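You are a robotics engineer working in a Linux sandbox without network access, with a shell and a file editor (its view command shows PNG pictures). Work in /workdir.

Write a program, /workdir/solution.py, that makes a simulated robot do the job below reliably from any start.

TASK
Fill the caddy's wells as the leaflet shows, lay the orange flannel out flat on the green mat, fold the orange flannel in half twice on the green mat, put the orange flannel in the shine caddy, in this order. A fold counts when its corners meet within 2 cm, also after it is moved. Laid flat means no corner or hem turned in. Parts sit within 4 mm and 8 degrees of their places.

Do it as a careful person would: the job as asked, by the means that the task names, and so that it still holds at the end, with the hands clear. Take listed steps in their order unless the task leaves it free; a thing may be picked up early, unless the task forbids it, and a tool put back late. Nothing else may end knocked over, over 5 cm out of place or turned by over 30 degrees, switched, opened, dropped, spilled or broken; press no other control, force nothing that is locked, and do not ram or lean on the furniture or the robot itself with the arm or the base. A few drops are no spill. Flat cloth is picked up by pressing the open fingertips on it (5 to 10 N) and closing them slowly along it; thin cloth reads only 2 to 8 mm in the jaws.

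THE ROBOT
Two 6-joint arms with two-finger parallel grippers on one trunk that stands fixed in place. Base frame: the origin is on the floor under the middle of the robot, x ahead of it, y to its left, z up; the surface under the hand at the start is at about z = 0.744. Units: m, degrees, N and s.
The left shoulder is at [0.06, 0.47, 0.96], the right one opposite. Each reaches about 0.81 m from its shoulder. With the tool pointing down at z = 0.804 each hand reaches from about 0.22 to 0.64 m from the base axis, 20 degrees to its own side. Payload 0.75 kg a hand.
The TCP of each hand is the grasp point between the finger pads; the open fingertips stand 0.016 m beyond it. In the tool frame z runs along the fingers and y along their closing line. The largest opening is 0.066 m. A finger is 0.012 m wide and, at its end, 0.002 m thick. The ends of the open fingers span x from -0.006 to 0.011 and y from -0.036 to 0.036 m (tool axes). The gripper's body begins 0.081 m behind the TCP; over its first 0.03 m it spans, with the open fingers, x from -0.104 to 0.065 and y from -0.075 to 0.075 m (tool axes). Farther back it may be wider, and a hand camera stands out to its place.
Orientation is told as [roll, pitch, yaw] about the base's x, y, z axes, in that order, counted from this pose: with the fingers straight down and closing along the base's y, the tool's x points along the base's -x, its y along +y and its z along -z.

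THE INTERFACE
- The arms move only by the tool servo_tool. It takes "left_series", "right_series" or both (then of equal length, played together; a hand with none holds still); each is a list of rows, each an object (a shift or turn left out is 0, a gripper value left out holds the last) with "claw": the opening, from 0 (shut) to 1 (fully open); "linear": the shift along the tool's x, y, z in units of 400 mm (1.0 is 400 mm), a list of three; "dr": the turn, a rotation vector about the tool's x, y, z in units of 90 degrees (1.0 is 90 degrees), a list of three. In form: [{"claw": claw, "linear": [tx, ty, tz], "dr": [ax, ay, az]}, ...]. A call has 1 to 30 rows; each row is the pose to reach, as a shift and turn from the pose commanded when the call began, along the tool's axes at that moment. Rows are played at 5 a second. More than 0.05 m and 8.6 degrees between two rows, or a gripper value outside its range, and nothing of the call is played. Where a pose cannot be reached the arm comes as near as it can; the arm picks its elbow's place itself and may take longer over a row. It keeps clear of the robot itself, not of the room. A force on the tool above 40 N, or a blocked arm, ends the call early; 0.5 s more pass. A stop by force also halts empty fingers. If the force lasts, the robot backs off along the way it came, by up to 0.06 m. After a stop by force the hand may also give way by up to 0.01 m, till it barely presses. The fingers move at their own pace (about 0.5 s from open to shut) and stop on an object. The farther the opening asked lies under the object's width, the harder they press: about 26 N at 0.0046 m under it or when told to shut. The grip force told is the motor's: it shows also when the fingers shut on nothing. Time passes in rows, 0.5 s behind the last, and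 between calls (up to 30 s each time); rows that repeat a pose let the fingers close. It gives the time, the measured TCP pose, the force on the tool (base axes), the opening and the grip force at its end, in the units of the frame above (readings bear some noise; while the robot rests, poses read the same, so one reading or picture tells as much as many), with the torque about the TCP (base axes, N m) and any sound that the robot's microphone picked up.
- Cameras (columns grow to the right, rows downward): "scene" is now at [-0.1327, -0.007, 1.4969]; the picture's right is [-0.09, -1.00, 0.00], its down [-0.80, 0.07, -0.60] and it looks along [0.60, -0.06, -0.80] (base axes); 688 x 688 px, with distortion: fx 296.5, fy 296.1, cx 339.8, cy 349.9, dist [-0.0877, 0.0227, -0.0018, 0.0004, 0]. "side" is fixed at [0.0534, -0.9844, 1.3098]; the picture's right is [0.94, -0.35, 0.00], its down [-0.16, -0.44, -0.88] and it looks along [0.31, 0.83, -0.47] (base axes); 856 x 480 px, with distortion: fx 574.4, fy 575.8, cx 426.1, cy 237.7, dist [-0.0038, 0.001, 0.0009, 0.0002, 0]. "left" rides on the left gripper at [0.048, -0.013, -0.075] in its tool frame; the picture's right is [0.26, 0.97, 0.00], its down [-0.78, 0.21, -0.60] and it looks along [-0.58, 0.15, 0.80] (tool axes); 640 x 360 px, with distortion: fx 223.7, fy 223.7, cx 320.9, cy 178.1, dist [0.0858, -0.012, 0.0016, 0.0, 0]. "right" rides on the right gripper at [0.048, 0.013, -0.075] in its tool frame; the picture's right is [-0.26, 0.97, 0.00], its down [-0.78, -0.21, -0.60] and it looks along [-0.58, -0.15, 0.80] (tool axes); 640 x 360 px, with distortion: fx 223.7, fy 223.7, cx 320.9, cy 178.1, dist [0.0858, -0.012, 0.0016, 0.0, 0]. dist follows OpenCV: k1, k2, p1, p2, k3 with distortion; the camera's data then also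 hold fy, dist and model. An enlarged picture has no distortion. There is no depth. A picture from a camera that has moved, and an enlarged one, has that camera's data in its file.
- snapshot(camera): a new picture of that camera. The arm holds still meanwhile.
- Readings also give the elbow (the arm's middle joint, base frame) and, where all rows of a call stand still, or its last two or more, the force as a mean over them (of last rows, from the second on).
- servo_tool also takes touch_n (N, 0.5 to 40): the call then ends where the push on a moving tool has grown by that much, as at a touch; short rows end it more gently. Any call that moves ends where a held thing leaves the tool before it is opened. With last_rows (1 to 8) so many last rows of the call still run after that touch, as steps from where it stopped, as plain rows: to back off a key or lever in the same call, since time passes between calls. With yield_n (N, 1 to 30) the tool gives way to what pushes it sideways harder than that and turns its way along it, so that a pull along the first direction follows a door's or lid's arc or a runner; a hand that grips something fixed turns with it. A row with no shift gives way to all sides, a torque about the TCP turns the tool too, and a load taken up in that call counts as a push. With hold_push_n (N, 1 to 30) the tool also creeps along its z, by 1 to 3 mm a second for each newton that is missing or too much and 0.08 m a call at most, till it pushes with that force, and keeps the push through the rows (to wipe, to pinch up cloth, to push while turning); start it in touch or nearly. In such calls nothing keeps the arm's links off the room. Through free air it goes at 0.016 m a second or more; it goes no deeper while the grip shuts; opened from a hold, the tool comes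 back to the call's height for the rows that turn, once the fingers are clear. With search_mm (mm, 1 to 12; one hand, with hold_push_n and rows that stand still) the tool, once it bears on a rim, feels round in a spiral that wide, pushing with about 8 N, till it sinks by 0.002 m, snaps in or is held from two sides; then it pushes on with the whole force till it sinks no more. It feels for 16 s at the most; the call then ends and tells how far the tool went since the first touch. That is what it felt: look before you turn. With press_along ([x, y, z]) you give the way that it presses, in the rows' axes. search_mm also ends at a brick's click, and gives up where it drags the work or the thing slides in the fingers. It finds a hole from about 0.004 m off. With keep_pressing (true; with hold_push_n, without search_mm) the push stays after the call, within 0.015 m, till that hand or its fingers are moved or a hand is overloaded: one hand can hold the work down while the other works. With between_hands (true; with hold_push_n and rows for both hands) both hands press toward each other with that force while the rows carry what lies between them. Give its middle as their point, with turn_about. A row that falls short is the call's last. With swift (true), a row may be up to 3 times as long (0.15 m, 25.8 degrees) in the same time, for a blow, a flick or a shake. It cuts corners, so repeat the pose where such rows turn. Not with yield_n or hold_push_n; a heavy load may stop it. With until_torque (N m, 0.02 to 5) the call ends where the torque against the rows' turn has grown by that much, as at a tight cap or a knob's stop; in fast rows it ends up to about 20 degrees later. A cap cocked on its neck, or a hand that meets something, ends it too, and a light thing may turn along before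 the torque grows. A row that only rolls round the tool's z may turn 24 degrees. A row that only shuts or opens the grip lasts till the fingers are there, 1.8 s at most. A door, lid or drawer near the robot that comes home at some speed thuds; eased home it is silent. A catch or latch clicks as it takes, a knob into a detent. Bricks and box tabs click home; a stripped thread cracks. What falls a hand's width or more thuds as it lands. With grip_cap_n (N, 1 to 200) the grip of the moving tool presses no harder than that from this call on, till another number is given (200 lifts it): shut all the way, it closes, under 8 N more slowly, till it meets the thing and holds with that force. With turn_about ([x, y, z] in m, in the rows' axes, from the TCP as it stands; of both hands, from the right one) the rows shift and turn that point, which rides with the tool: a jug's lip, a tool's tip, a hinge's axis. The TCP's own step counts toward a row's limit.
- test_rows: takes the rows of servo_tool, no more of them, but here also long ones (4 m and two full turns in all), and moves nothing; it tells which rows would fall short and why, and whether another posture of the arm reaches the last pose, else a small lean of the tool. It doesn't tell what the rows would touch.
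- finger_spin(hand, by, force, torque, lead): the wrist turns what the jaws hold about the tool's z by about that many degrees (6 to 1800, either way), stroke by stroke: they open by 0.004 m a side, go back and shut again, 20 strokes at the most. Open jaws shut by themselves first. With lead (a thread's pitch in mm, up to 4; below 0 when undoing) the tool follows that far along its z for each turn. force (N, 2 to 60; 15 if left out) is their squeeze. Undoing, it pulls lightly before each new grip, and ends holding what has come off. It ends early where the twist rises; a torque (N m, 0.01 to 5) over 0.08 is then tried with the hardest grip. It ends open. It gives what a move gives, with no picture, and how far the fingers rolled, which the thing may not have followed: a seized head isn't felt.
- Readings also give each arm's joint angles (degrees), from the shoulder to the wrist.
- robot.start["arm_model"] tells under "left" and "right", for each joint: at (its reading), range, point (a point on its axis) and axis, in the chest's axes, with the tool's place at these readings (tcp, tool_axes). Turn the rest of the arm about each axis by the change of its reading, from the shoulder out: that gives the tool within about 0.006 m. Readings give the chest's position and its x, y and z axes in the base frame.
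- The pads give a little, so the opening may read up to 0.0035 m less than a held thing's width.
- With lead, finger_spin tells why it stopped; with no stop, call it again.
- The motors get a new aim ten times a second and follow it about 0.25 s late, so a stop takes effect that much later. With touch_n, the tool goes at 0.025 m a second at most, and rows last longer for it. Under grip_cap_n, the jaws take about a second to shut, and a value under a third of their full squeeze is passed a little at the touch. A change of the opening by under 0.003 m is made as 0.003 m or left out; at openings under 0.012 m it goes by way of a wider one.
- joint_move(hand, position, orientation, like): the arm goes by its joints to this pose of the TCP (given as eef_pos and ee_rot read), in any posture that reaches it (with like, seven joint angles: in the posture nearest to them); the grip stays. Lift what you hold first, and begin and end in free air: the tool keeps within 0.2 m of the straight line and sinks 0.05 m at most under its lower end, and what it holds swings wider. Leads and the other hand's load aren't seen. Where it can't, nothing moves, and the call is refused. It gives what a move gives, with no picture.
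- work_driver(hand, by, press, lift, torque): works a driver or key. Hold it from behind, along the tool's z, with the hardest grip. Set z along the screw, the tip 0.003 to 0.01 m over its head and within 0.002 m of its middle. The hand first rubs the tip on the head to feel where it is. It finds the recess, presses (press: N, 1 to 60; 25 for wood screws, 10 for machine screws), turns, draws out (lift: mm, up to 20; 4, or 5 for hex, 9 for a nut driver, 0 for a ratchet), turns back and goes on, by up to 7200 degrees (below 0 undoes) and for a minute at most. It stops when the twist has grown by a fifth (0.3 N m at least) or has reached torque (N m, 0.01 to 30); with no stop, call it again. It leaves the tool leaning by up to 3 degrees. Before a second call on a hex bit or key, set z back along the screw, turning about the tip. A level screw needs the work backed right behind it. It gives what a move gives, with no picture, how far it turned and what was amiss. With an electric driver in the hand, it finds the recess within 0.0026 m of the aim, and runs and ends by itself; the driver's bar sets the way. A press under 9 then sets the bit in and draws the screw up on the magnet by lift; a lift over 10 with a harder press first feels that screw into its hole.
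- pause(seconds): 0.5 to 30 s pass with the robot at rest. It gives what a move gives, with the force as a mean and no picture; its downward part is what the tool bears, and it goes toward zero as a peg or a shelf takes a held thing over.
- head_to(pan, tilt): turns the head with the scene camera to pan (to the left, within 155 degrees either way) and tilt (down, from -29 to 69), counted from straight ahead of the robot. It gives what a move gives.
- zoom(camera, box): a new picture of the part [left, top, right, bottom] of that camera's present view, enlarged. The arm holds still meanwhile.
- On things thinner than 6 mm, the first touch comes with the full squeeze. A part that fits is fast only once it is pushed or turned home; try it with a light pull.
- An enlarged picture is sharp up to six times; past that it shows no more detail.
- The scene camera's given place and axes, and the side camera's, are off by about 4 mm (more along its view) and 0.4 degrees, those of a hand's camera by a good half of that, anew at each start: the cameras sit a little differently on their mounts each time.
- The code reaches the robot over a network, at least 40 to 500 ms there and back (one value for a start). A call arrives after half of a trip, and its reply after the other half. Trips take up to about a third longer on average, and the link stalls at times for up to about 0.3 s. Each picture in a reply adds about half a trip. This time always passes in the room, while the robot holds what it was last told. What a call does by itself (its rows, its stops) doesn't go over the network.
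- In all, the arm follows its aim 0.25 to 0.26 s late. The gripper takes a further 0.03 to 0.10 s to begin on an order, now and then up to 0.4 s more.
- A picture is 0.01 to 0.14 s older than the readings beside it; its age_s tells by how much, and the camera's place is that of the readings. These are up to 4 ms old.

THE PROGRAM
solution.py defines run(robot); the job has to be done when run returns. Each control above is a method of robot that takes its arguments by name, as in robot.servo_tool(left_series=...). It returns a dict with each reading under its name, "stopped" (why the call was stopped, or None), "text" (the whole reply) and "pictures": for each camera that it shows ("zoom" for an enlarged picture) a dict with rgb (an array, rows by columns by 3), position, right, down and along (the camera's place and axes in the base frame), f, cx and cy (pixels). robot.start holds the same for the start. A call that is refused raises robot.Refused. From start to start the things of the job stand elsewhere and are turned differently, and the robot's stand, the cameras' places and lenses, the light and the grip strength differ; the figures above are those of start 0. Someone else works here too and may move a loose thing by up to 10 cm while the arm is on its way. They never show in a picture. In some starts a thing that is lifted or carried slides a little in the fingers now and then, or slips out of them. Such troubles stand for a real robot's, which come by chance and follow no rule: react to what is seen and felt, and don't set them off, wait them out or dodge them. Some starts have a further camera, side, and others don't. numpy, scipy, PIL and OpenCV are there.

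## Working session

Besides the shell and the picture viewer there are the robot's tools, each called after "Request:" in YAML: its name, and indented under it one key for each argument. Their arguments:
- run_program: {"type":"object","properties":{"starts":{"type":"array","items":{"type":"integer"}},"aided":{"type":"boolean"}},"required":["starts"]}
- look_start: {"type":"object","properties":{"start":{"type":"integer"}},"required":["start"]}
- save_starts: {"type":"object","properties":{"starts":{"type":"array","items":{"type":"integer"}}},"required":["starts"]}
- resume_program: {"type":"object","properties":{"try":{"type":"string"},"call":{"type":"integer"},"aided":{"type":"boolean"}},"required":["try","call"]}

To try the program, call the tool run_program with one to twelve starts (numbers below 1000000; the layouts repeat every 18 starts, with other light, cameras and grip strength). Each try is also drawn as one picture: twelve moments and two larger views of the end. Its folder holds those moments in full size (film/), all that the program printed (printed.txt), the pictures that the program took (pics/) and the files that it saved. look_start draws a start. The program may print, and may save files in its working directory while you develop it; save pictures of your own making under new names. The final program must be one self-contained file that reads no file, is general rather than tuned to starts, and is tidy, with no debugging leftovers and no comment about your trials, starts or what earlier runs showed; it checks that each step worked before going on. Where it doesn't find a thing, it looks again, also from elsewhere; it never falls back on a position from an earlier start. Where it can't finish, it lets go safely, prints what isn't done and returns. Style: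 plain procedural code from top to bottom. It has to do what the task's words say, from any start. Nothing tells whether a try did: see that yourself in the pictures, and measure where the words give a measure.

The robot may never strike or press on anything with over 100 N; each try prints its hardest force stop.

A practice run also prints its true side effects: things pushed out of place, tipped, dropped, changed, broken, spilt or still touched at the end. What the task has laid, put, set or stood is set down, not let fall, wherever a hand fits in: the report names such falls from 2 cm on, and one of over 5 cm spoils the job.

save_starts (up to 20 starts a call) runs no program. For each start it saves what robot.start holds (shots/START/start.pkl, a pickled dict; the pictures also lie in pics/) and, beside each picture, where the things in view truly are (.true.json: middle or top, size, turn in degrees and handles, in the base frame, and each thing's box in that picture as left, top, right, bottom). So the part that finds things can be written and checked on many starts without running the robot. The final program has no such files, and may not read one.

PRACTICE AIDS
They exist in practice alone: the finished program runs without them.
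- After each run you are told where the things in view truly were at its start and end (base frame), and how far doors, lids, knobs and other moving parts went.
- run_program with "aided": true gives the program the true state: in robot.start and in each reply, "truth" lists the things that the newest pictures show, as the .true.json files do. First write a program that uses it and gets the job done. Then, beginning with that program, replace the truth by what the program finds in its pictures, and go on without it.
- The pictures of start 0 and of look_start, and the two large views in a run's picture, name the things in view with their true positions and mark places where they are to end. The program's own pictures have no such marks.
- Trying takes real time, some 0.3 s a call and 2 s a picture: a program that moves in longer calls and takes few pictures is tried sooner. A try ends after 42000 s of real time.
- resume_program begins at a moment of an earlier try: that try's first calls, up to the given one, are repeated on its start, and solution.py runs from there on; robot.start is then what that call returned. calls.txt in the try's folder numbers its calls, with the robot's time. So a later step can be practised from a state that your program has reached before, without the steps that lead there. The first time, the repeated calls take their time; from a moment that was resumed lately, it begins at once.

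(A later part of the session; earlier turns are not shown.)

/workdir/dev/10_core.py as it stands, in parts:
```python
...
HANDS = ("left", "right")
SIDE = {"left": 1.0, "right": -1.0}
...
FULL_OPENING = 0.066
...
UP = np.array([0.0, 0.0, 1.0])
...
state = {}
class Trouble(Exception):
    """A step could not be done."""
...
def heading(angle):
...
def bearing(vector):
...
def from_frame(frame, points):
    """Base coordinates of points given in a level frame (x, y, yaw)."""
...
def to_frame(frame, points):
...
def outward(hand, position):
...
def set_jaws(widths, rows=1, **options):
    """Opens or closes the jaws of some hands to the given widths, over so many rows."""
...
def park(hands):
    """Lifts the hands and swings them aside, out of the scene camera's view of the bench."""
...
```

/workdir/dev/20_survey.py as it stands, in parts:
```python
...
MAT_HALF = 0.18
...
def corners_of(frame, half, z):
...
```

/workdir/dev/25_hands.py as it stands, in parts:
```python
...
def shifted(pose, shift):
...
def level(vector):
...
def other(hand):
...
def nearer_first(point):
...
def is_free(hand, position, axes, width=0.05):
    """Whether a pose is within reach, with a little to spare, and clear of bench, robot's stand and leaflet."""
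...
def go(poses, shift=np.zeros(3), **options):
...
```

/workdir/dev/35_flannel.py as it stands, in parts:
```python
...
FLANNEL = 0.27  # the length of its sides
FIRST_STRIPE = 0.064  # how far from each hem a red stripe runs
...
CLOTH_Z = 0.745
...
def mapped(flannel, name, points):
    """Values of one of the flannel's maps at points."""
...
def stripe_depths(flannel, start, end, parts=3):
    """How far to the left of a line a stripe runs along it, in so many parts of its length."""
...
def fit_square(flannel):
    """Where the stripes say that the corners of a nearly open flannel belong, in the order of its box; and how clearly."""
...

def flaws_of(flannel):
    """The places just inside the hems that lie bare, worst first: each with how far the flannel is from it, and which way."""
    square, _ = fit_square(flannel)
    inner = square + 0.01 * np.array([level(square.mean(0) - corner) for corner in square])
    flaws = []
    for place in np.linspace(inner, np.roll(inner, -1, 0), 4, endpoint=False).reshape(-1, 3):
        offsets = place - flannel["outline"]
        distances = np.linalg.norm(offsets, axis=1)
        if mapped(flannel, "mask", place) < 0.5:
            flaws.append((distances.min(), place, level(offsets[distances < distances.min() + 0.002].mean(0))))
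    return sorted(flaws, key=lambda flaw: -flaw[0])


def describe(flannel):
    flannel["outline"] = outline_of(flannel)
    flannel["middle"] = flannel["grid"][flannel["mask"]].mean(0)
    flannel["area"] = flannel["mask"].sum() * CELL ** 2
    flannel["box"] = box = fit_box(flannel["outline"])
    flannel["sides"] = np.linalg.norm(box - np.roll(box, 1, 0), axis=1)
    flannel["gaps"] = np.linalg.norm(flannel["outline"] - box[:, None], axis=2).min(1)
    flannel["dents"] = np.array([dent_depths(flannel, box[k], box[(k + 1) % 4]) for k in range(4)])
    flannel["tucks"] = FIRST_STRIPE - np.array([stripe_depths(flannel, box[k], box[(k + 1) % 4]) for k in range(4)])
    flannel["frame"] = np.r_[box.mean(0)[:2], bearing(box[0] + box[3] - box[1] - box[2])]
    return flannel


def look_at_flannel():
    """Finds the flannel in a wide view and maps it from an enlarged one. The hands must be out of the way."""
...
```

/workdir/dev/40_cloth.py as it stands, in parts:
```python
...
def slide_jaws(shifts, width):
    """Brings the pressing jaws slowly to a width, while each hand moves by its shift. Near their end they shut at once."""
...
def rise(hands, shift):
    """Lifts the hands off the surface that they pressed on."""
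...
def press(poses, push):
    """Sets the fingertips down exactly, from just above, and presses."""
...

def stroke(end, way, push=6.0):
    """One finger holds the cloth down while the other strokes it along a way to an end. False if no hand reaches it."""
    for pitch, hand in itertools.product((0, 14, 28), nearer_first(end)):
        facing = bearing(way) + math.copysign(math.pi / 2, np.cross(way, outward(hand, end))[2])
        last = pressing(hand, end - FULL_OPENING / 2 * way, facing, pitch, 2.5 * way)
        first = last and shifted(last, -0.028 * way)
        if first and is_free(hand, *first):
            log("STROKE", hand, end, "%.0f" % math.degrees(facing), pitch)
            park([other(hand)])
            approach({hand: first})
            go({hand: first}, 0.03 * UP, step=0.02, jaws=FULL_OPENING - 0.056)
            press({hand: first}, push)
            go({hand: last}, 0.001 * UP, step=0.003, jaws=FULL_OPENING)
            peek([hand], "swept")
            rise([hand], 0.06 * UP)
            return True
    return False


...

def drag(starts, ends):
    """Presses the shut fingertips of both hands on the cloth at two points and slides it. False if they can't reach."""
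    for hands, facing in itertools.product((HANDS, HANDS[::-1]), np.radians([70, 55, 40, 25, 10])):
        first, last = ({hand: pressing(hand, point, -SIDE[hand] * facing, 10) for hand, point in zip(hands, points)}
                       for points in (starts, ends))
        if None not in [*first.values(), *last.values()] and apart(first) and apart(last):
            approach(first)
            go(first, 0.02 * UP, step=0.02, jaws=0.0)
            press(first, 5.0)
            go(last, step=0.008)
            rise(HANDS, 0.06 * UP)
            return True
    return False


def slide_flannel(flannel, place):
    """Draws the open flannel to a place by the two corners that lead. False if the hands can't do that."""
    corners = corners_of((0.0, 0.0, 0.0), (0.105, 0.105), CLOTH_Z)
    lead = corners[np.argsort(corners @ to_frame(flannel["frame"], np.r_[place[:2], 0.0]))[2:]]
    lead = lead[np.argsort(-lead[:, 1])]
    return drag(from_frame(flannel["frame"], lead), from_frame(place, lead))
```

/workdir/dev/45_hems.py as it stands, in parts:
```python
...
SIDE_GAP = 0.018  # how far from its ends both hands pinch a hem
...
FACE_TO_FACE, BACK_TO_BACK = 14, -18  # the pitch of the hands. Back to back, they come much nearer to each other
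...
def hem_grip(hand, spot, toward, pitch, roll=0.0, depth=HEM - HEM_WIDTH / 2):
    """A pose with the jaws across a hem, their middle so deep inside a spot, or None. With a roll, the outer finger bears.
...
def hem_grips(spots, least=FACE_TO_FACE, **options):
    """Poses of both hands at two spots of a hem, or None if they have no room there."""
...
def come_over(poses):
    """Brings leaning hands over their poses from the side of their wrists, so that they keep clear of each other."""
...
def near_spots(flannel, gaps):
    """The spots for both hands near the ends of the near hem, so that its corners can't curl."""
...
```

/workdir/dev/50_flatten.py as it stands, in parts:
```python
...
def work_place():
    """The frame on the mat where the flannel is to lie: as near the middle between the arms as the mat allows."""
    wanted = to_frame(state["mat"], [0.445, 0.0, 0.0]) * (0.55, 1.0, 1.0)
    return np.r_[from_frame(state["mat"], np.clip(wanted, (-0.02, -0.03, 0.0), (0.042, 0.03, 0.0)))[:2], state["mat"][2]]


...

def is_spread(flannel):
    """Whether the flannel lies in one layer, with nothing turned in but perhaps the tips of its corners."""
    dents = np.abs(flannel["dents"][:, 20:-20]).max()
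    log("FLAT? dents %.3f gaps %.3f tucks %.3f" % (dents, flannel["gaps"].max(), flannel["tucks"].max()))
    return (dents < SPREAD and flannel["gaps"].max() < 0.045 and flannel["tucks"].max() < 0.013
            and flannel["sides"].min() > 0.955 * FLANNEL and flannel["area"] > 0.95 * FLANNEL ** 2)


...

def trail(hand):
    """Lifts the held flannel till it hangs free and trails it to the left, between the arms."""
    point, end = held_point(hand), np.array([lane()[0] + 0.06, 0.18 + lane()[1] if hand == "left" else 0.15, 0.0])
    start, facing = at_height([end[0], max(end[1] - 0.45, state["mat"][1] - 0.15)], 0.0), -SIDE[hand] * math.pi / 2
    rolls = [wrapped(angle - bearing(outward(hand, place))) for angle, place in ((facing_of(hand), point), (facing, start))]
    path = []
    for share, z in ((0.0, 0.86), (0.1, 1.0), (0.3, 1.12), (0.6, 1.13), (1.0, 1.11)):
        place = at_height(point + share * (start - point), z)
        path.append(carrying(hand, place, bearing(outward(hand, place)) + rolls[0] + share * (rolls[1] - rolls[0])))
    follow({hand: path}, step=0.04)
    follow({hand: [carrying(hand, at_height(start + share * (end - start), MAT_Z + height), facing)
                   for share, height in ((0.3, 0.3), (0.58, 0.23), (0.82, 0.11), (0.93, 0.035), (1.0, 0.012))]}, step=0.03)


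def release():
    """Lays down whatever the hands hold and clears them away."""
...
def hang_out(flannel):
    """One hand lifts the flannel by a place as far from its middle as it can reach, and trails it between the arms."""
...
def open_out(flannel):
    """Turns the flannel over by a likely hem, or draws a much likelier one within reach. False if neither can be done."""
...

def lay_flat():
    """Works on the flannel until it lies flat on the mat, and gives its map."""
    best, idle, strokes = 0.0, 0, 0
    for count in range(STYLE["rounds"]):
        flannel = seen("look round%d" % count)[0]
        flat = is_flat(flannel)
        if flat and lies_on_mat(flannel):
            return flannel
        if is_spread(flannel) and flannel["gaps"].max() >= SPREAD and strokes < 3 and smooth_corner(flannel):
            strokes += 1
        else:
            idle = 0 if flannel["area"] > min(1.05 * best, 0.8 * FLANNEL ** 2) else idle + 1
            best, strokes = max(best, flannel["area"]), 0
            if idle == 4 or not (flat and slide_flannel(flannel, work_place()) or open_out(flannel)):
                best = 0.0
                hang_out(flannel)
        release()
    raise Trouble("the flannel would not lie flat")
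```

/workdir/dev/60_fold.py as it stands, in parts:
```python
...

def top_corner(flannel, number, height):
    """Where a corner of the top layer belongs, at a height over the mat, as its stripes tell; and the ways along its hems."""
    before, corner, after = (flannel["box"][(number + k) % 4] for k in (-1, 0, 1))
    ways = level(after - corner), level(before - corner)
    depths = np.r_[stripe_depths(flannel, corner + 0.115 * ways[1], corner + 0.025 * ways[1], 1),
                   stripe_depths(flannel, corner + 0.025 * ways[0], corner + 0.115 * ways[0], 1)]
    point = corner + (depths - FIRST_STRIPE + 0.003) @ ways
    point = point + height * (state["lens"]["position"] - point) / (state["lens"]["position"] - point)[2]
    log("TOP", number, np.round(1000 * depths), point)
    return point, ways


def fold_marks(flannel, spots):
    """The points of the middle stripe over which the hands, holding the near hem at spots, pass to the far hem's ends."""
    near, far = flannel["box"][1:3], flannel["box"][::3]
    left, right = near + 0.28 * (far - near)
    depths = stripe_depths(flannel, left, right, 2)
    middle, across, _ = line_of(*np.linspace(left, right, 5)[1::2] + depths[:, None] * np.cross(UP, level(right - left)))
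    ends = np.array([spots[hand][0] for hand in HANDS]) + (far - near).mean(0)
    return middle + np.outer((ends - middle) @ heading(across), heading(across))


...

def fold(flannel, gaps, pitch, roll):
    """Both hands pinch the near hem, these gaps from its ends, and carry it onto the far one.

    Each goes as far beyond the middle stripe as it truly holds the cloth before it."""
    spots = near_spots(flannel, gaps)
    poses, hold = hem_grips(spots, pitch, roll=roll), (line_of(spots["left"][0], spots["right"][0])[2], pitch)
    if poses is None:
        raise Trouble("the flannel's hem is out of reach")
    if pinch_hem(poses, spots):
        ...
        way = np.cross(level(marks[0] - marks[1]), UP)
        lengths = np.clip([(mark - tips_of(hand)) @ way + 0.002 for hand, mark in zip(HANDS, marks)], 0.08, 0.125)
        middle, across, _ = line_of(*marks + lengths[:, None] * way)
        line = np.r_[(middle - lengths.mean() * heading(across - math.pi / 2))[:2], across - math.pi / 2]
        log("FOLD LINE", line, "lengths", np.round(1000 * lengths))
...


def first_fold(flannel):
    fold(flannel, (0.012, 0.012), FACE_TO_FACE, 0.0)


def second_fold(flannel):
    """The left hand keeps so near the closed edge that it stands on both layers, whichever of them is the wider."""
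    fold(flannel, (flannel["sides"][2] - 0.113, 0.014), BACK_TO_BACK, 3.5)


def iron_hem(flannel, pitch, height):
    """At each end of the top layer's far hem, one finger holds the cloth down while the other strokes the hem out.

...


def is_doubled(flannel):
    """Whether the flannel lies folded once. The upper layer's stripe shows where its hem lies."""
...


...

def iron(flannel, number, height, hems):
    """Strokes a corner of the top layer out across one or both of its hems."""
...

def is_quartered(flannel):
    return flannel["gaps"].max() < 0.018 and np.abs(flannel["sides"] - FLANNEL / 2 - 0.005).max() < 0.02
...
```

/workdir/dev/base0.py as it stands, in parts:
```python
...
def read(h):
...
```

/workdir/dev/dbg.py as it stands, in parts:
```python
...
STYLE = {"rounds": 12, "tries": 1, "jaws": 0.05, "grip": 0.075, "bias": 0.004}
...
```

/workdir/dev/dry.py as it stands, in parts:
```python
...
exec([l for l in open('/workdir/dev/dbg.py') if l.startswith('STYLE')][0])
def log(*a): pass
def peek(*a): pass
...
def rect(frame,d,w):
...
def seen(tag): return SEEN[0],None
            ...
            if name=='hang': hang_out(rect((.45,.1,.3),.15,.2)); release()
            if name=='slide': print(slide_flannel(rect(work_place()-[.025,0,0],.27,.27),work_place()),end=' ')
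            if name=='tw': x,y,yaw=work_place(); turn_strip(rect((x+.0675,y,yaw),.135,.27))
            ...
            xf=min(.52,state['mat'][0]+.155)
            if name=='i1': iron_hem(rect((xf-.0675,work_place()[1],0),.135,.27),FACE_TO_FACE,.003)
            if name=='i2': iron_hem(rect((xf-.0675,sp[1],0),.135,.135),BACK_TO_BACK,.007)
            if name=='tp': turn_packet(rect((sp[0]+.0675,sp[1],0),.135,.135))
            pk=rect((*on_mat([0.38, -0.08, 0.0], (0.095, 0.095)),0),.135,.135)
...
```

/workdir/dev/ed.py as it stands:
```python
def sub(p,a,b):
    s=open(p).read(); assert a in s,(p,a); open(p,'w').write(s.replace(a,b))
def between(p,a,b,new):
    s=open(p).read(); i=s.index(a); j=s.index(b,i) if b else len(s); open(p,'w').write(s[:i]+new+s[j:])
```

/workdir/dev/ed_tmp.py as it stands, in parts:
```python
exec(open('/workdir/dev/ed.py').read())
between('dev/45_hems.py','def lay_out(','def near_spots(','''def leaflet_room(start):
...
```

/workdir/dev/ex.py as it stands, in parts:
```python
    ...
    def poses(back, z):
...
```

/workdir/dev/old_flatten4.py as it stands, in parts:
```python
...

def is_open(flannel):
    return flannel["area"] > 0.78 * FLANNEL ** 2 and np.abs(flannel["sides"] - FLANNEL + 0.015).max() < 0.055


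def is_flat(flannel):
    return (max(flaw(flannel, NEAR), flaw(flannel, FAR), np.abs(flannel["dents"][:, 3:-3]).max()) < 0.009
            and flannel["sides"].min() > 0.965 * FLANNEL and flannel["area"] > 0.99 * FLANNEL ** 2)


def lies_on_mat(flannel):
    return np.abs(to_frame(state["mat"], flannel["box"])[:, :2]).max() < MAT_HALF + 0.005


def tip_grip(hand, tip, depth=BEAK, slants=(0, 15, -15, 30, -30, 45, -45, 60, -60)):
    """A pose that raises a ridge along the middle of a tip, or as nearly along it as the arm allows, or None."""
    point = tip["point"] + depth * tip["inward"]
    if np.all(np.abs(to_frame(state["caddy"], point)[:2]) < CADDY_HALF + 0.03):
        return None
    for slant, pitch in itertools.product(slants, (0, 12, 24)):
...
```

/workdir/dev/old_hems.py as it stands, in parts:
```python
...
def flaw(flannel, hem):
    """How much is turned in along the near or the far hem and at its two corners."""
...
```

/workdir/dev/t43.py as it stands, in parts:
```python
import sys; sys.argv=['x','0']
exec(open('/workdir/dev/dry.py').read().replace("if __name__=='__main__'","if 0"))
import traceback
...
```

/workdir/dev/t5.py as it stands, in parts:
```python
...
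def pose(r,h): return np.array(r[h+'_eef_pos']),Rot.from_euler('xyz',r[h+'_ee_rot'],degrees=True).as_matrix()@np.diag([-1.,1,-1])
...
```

```bash
cd /workdir && cp dev/40_cloth.py dev/old_cloth17.py && python3 - <<'E'
exec(open('dev/ed.py').read())
# ---- seeing
between('dev/35_flannel.py','def flaws_of(flannel):','def describe(flannel):','''def flaws_of(flannel):
    """The places just inside the hems that lie bare, worst first: each with how far the flannel is from it, and which way."""
    square = flannel["square"]
    inward = np.array([level(square.mean(0) - corner) for corner in square])
    places = np.linspace(square + 0.012 * inward, np.roll(square + 0.012 * inward, -1, 0), 4, endpoint=False)
    places[0] = square + 0.008 * inward
    flaws = []
    for place in places.reshape(-1, 3):
        offsets = place - flannel["outline"]
        distances = np.linalg.norm(offsets, axis=1)
        if mapped(flannel, "mask", place) < 0.5:
            beyond = place + 0.01 * level(offsets[distances.argmin()] + 0.001 * level(place - square.mean(0))) - flannel["outline"]
            reaches = np.linalg.norm(beyond, axis=1)
            flaws.append((distances.min(), place, level(beyond[reaches < reaches.min() + 0.004].mean(0))))
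    return sorted(flaws, key=lambda flaw: -flaw[0])


''')
sub('dev/35_flannel.py','''    return flannel


def look_at_flannel''','''    flannel["square"], flannel["clearness"] = fit_square(flannel)
    return flannel


def look_at_flannel''')
# ---- handling
between('dev/40_cloth.py','def stroke(end, way, push=6.0):','def drag(starts, ends):','')
between('dev/40_cloth.py','def slide_flannel(flannel, place):','','''def frame_of(corners):
    return np.r_[corners.mean(0)[:2], bearing(corners[0] + corners[3] - corners[1] - corners[2])]


def slide_flannel(flannel, place):
    """Draws the open flannel to a place by the two quarters that lead. False if the hands can't do that."""
    corners, frame = corners_of((0.0, 0.0, 0.0), (0.095, 0.095), CLOTH_Z), frame_of(flannel["square"])
    lead = corners[np.argsort(corners @ to_frame(frame, np.r_[place[:2], 0.0]))[2:]]
    lead = lead[np.argsort(-lead[:, 1])]
    log("SLIDE", frame, place)
    return drag(from_frame(frame, lead), from_frame(place, lead))
''')
s=open('dev/40_cloth.py').read(); i=s.index('def frame_of'); j=s.index('def slide_flannel'); fo=s[i:j]; open('dev/40_cloth.py','w').write(s[:i]+s[j:])
sub('dev/35_flannel.py','def describe(flannel):',fo+'def describe(flannel):')
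sub('dev/35_flannel.py','np.r_[box.mean(0)[:2], bearing(box[0] + box[3] - box[1] - box[2])]','frame_of(box)')
between('dev/60_fold.py','def top_corner(','def fold_marks','')
between('dev/60_fold.py','def iron_hem(','def is_doubled','')
between('dev/60_fold.py','def iron(','def is_quartered','')
open('dev/47_iron.py','w').write('''

# ---------------------------------------------------------------- smoothing hems

STROKE = {"roll": -2.5, "depth": FULL_OPENING / 2}  # the inner finger bears, and the outer one ends on the spot
CRIMP = {"depth": 0.023}


def stroke(poses, inward):
    """One finger of each hand holds the cloth down while the other strokes it outward, till the jaws stand open at their pose."""
    firsts = {hand: shifted(pose, FULL_OPENING / 2 * inward) for hand, pose in poses.items()}
    come_over(firsts)
    go(firsts, 0.03 * UP, step=0.02, jaws=0.0)
    press(firsts, 6.0)
    slide_jaws({hand: -FULL_OPENING / 2 * inward for hand in poses}, FULL_OPENING)
    peek(poses, "swept")
    rise(poses, 0.035 * UP)


def crimp(poses):
    """Raises a low ridge behind a hem and opens it again, so that the hem stays down."""
    go(poses, 0.035 * UP, step=0.02, jaws=0.038)
    peek(poses, "opened")
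    press(poses, 8.0)
    set_jaws({hand: 0.022 for hand in poses}, 6)
    set_jaws({hand: 0.044 for hand in poses}, 8)
    rise(poses, 0.06 * UP)


def iron_spot(point, inward, is_hem=True):
    """One hand strokes the cloth out toward a point, and crimps it if the hem lies there. False if no hand reaches it."""
    for slant, hand in itertools.product(np.radians([0, 20, -20, 40, -40]), nearer_first(point)):
        spot = point, heading(bearing(inward) + slant)
        stroking, crimping = (hem_grip(hand, spot, point + outward(hand, point), 0, **options) for options in (STROKE, CRIMP))
        if stroking and is_free(hand, *shifted(stroking, STROKE["depth"] * spot[1]), 0.0):
            log("STROKE", hand, point, "%.0f" % math.degrees(bearing(spot[1])), is_hem and bool(crimping))
            park([other(hand)])
            stroke({hand: stroking}, spot[1])
            if is_hem and crimping:
                crimp({hand: crimping})
            return True
    return False


def iron_hem(left, right, pitch):
    """Strokes out and crimps both ends of the far hem, with both hands at once where they have room."""
    along = level(right - left)
    inward = np.cross(along, UP)
    spots = {"left": (left + 0.008 * along, inward), "right": (right - 0.008 * along, inward)}
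    stroking, crimping = (hem_grips(spots, pitch, **options) for options in (STROKE, CRIMP))
    log("IRON", left, right, bool(stroking and crimping))
    if stroking and crimping:
        stroke(stroking, inward)
        crimp(crimping)
    else:
        for spot in spots.values():
            iron_spot(*spot)


def top_corner(flannel, number, height):
    """Where a corner of the top layer belongs, at a height over the mat, as its stripes tell."""
    before, corner, after = (flannel["box"][(number + k) % 4] for k in (-1, 0, 1))
    ways = level(after - corner), level(before - corner)
    depths = np.r_[stripe_depths(flannel, corner + 0.115 * ways[1], corner + 0.025 * ways[1], 1),
                   stripe_depths(flannel, corner + 0.025 * ways[0], corner + 0.115 * ways[0], 1)]
    point = corner + (depths - FIRST_STRIPE + 0.003) @ ways
    return point + height * (state["lens"]["position"] - point) / (state["lens"]["position"] - point)[2]
''')
# ---- laying flat
between('dev/50_flatten.py','def is_spread(flannel):','def trail(hand):','''def is_open(flannel):
    """Whether the flannel lies in one layer, with nothing turned in but perhaps some hems or corners."""
    flaws = flaws_of(flannel)
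    log("OPEN? %.0f" % (1000 * flannel["clearness"]), ["%.0f" % (1000 * flaw[0]) for flaw in flaws])
    return flannel["area"] > 0.82 * FLANNEL ** 2 and flannel["clearness"] > 0.0078 and all(flaw[0] < 0.07 for flaw in flaws)


def is_flat(flannel):
    return is_open(flannel) and flannel["area"] > 0.98 * FLANNEL ** 2 and all(flaw[0] < 0.005 for flaw in flaws_of(flannel))


def is_in_place(flannel):
    off = frame_of(flannel["square"]) - work_place()
    return (np.abs(off[:2]).max() < 0.018 and abs(off[2]) < 0.09
            and np.abs(to_frame(state["mat"], flannel["square"])[:, :2]).max() < MAT_HALF + 0.003)


''')
between('dev/50_flatten.py','def lay_flat():','','''def stroke_out(flannel, stroked):
    """Strokes out the worst flaw, but none near a place where that was in vain: there the cloth is tucked under.

    Adds it to those that were stroked. False if none is left."""
    flaws = flaws_of(flannel)
    vain = [flaw for flaw in flaws for lacking, place, _ in stroked
            if np.linalg.norm(flaw[1] - place) < 0.03 and flaw[0] > lacking - 0.006]
    for lacking, place, way in flaws:
        if not any(np.linalg.norm(place - near) < 0.1 or way @ along > 0.9 for _, near, along in vain):
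            stroked.append((lacking, place, way))
            short = max(2 * lacking - 0.042, 0.0)
            if iron_spot(place + (0.006 - short) * way, -way, short == 0):
                return True
    return False


def smooth_out(flannel):
    """Puts the open flannel in its place, strokes out what is turned in on top and irons the hem that was held. Gives its map."""
    stroked, slides, ironed = [], 0, False
    while is_open(flannel) and len(stroked) < 10:
        if not is_in_place(flannel) and slides < 2 and slide_flannel(flannel, work_place()):
            slides += 1
        elif not ironed and all(flaw[0] < 0.025 for flaw in flaws_of(flannel)):
            iron_hem(top_corner(flannel, 0, 0.0), top_corner(flannel, 3, 0.0), FACE_TO_FACE)
            ironed = True
        elif not stroke_out(flannel, stroked):
            break
        park(HANDS)
        flannel = seen("look round smooth")[0]
    return flannel


def lay_flat():
    """Works on the flannel until it lies flat on the mat, and gives its map."""
    best, idle = 0.0, 0
    for count in range(STYLE["rounds"]):
        flannel = smooth_out(seen("look round%d" % count)[0])
        if is_flat(flannel) and np.abs(to_frame(state["mat"], flannel["square"])[:, :2]).max() < MAT_HALF + 0.01:
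            return flannel
        idle = 0 if flannel["area"] > min(1.05 * best, 0.8 * FLANNEL ** 2) else idle + 1
        best = max(best, flannel["area"])
        if idle == 4 or not open_out(flannel):
            best = 0.0
            hang_out(flannel)
        release()
    raise Trouble("the flannel would not lie flat")
''')
sub('dev/47_iron.py','''    before, corner, after = (flannel["box"][(number + k) % 4] for k in (-1, 0, 1))''','''    before, corner, after = (flannel["box"][(number + k) % 4] for k in (-1, 0, 1))''')
sub('dev/50_flatten.py','iron_hem(top_corner(flannel, 0, 0.0), top_corner(flannel, 3, 0.0), FACE_TO_FACE)','iron_hem(*flannel["square"][::3], FACE_TO_FACE)')
s=open('dev/47_iron.py').read(); i=s.index('\n\ndef top_corner'); tc=s[i+2:]; open('dev/47_iron.py','w').write(s[:i])
sub('dev/60_fold.py','def is_doubled(flannel):',tc+'''

def iron_top(flannel, pitch, height):
    iron_hem(top_corner(flannel, 0, height), top_corner(flannel, 3, height), pitch)


def is_doubled(flannel):''')
# ---- folding
sub('dev/60_fold.py','def fold(flannel, gaps, pitch, roll):','def fold(flannel, gaps, pitch, roll, aside):')
sub('dev/60_fold.py','before it."""','before it, and so far aside to the right."""')
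sub('dev/60_fold.py','@ way + 0.002 for','@ way - 0.003 for')
sub('dev/60_fold.py','''(middle - lengths.mean() * heading(across - math.pi / 2))[:2]''','''(middle - lengths.mean() * heading(across - math.pi / 2) - aside * heading(across))[:2]''')
sub('dev/60_fold.py','''    fold(flannel, (0.012, 0.012), FACE_TO_FACE, 0.0)''','''    """The top layer goes a little aside, which leaves it room inside the second fold."""
    fold(flannel, (0.012, 0.012), FACE_TO_FACE, 0.0, 0.007)''')
sub('dev/60_fold.py','BACK_TO_BACK, 3.5)','BACK_TO_BACK, 3.5, 0.0)')
sub('dev/dry.py',"iron_hem(rect((xf-.0675,work_place()[1],0),.135,.27)","iron_top(rect((xf-.0675,work_place()[1],0),.135,.27)")
sub('dev/dry.py',"iron_hem(rect((xf-.0675,sp[1],0)","iron_top(rect((xf-.0675,sp[1],0)")
sub('dev/dry.py',"            if name=='tp':","""            sq=corners_of(work_place()+[.012,-.01,0],(.135,.135),CLOTH_Z); sq=sq[[np.argmax(sq@heading(a)) for a in np.radians([45,135,225,315])]]
            if name=='i0': iron_hem(sq[0],sq[3],FACE_TO_FACE)
            if name=='sp':
                for k in range(4):
                    print(int(iron_spot(sq[k],level(sq.mean(0)-sq[k]))),end=''); m=(sq[k]+sq[(k+1)%4])/2; print(int(iron_spot(m,level(sq.mean(0)-m))),end=' ')
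            if name=='tp':""")
sub('dev/dry.py',"rect(work_place()-[.025,0,0],.27,.27),work_place()","dict(square=corners_of(work_place()+[.025,0,0],(.135,.135),CLOTH_Z)[[0,1,2,3]]),work_place()")
E
grep -n "def corners_of" -A6 dev/[12]0_*.py; sed -i 's/^def log(\*a): pass/def log(*a):\n    if a[0]=="IRON": print("two" if a[-1] else "ONE",end=" ")/' dev/dry.py; python3 dev/dry.py 1 i0 sp i1 i2 2>&1 | cut -c1-220
```

```text
dev/20_survey.py:204:def corners_of(frame, half, z):
dev/20_survey.py-205-    return from_frame(frame, [[a * half[0], b * half[1], z] for a, b in ((1, 1), (-1, 1), (-1, -1), (1, -1))])
dev/20_survey.py-206-
dev/20_survey.py-207-
dev/20_survey.py-208-def survey():
dev/20_survey.py-209-    """Finds the mat and the caddy, and from their shapes the errors of the scene camera's given place."""
dev/20_survey.py-210-    for attempt in range(3):
ONE i0  0 [36, None, 0, None]  l q2< 74 q4  -39..  2 q5  41.. 88 q6   -1.. 78 j 10 x0.279 r q2< 58 q4   -2.. -0 q5  52.. 89 q6  -64.. -1 j  7 x0.280 short 0 clash 0
ONE i0  1 [None, None, 0, 2]  r q2< 73 q4   -2..  2 q5  60.. 89 q6  -69.. -1 j 11 x0.280 short 0 clash 0
two i0  5 [14, 16, 14, 26]  l q2< 71 q4  -12..  2 q5  50.. 88 q6   -1.. 67 j 10 x0.279 r q2< 74 q4   -1.. 26 q5  54.. 89 q6  -74.. -1 j 11 x0.280 short 0 clash 0
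ONE i0 14 [None, None, 18, None]  l q2< 54 q4  -12..  2 q5  33.. 88 q6   -1.. 46 j  7 x0.279 r q2< 60 q4   -1.. 10 q5  39.. 89 q6  -40.. -1 j  7 x0.280 short 0 clash 0
ONE i0 16 [28, None, 22, None]  l q2< 74 q4  -29..  2 q5  49.. 88 q6   -1.. 79 j 10 x0.279 r q2< 73 q4   -1.. 23 q5  53.. 89 q6  -76.. -1 j 11 x0.280 short 0 clash 0
11 11 11 11 sp  0 [6, 10, 2, None]  l q2< 73 q4    1..  9 q5  37.. 88 q6   -9.. 75 j 11 x0.256 r q2< 73 q4   -8..  4 q5  35.. 89 q6  -54.. 87 j 13 x0.280 short 0 clash 0
01 11 11 11 sp  1 [2, 4, 30, None]  r q2< 74 q4  -23.. 34 q5  39.. 89 q6  -83.. 83 j  9 x0.280 short 0 clash 0
11 11 11 11 sp  5 [None, None, 32, 38]  l q2< 74 q4  -32..  4 q5  35.. 91 q6  -46.. 85 j 11 x0.279 r q2< 74 q4   -3..  3 q5  50.. 89 q6  -84.. 29 j 14 x0.280 short 0 clash 0
11 11 11 11 sp 14 [None, None, 18, None]  l q2< 71 q4   -5..  4 q5  33.. 88 q6  -51.. 80 j 12 x0.246 r q2< 65 q4   -4.. 21 q5  11.. 89 q6  -78.. 52 j 11 x0.276 short 0 clash 0
11 11 11 10 sp 16 [None, None, None, None]  l q2< 73 q4   -4..  5 q5  48.. 91 q6  -28.. 85 j 12 x0.279 r q2< 74 q4   -3..  5 q5  49.. 89 q6  -88.. 25 j 13 x0.280 short 0 clash 0
two i1  0 [14, 14, 16, 14]  l q2< 73 q4  -11..  2 q5  51.. 88 q6   -1.. 52 j 11 x0.279 r q2< 51 q4   -1.. 19 q5  36.. 89 q6  -79.. -1 j  8 x0.280 short 0 clash 0
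two i1  1 [14, 14, 16, 14]  l q2< 73 q4  -11..  2 q5  51.. 88 q6   -1.. 52 j 11 x0.279 r q2< 51 q4   -1.. 19 q5  36.. 89 q6  -79.. -1 j  8 x0.280 short 0 clash 0
two i1  5 [14, 14, 14, 14]  l q2< 55 q4  -14..  2 q5  37.. 88 q6   -1.. 68 j  8 x0.279 r q2< 63 q4   -1.. 13 q5  44.. 89 q6  -61.. -1 j  7 x0.280 short 0 clash 0
two i1 14 [14, 14, 14, 14]  l q2< 53 q4  -14..  2 q5  35.. 88 q6   -1.. 68 j  8 x0.279 r q2< 60 q4   -1.. 14 q5  42.. 89 q6  -60.. -1 j  6 x0.280 short 0 clash 0
two i1 16 [14, 14, 14, 14]  l q2< 59 q4  -13..  2 q5  40.. 88 q6   -1.. 63 j  7 x0.279 r q2< 59 q4   -1.. 15 q5  41.. 89 q6  -65.. -1 j  7 x0.280 short 0 clash 0
two i2  0 [-18, -18, -18, -18]  l q2< 69 q4  -14..  2 q5  44.. 88 q6 -128.. -0 j  8 x0.279 r q2< 62 q4   -1.. 18 q5  40.. 89 q6   -1..119 j  7 x0.280 short 0 clash 0
two i2  1 [-18, -18, -18, -18]  l q2< 69 q4  -14..  2 q5  44.. 88 q6 -128.. -0 j  8 x0.279 r q2< 62 q4   -1.. 18 q5  40.. 89 q6   -1..119 j  7 x0.280 short 0 clash 0
two i2  5 [-18, -18, -18, -18]  l q2< 65 q4  -15..  2 q5  41.. 88 q6 -125.. -0 j  8 x0.279 r q2< 65 q4   -1.. 17 q5  43.. 89 q6   -1..123 j  8 x0.280 short 0 clash 0
two i2 14 [-18, -18, -18, -18]  l q2< 62 q4  -16..  2 q5  38.. 88 q6 -126.. -0 j  9 x0.279 r q2< 62 q4   -1.. 17 q5  40.. 89 q6   -1..124 j  9 x0.280 short 0 clash 0
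two i2 16 [-18, -18, -18, -18]  l q2< 65 q4  -15..  2 q5  41.. 88 q6 -125.. -0 j  8 x0.279 r q2< 65 q4   -1.. 17 q5  43.. 89 q6   -1..123 j  8 x0.280 short 0 clash 0
```

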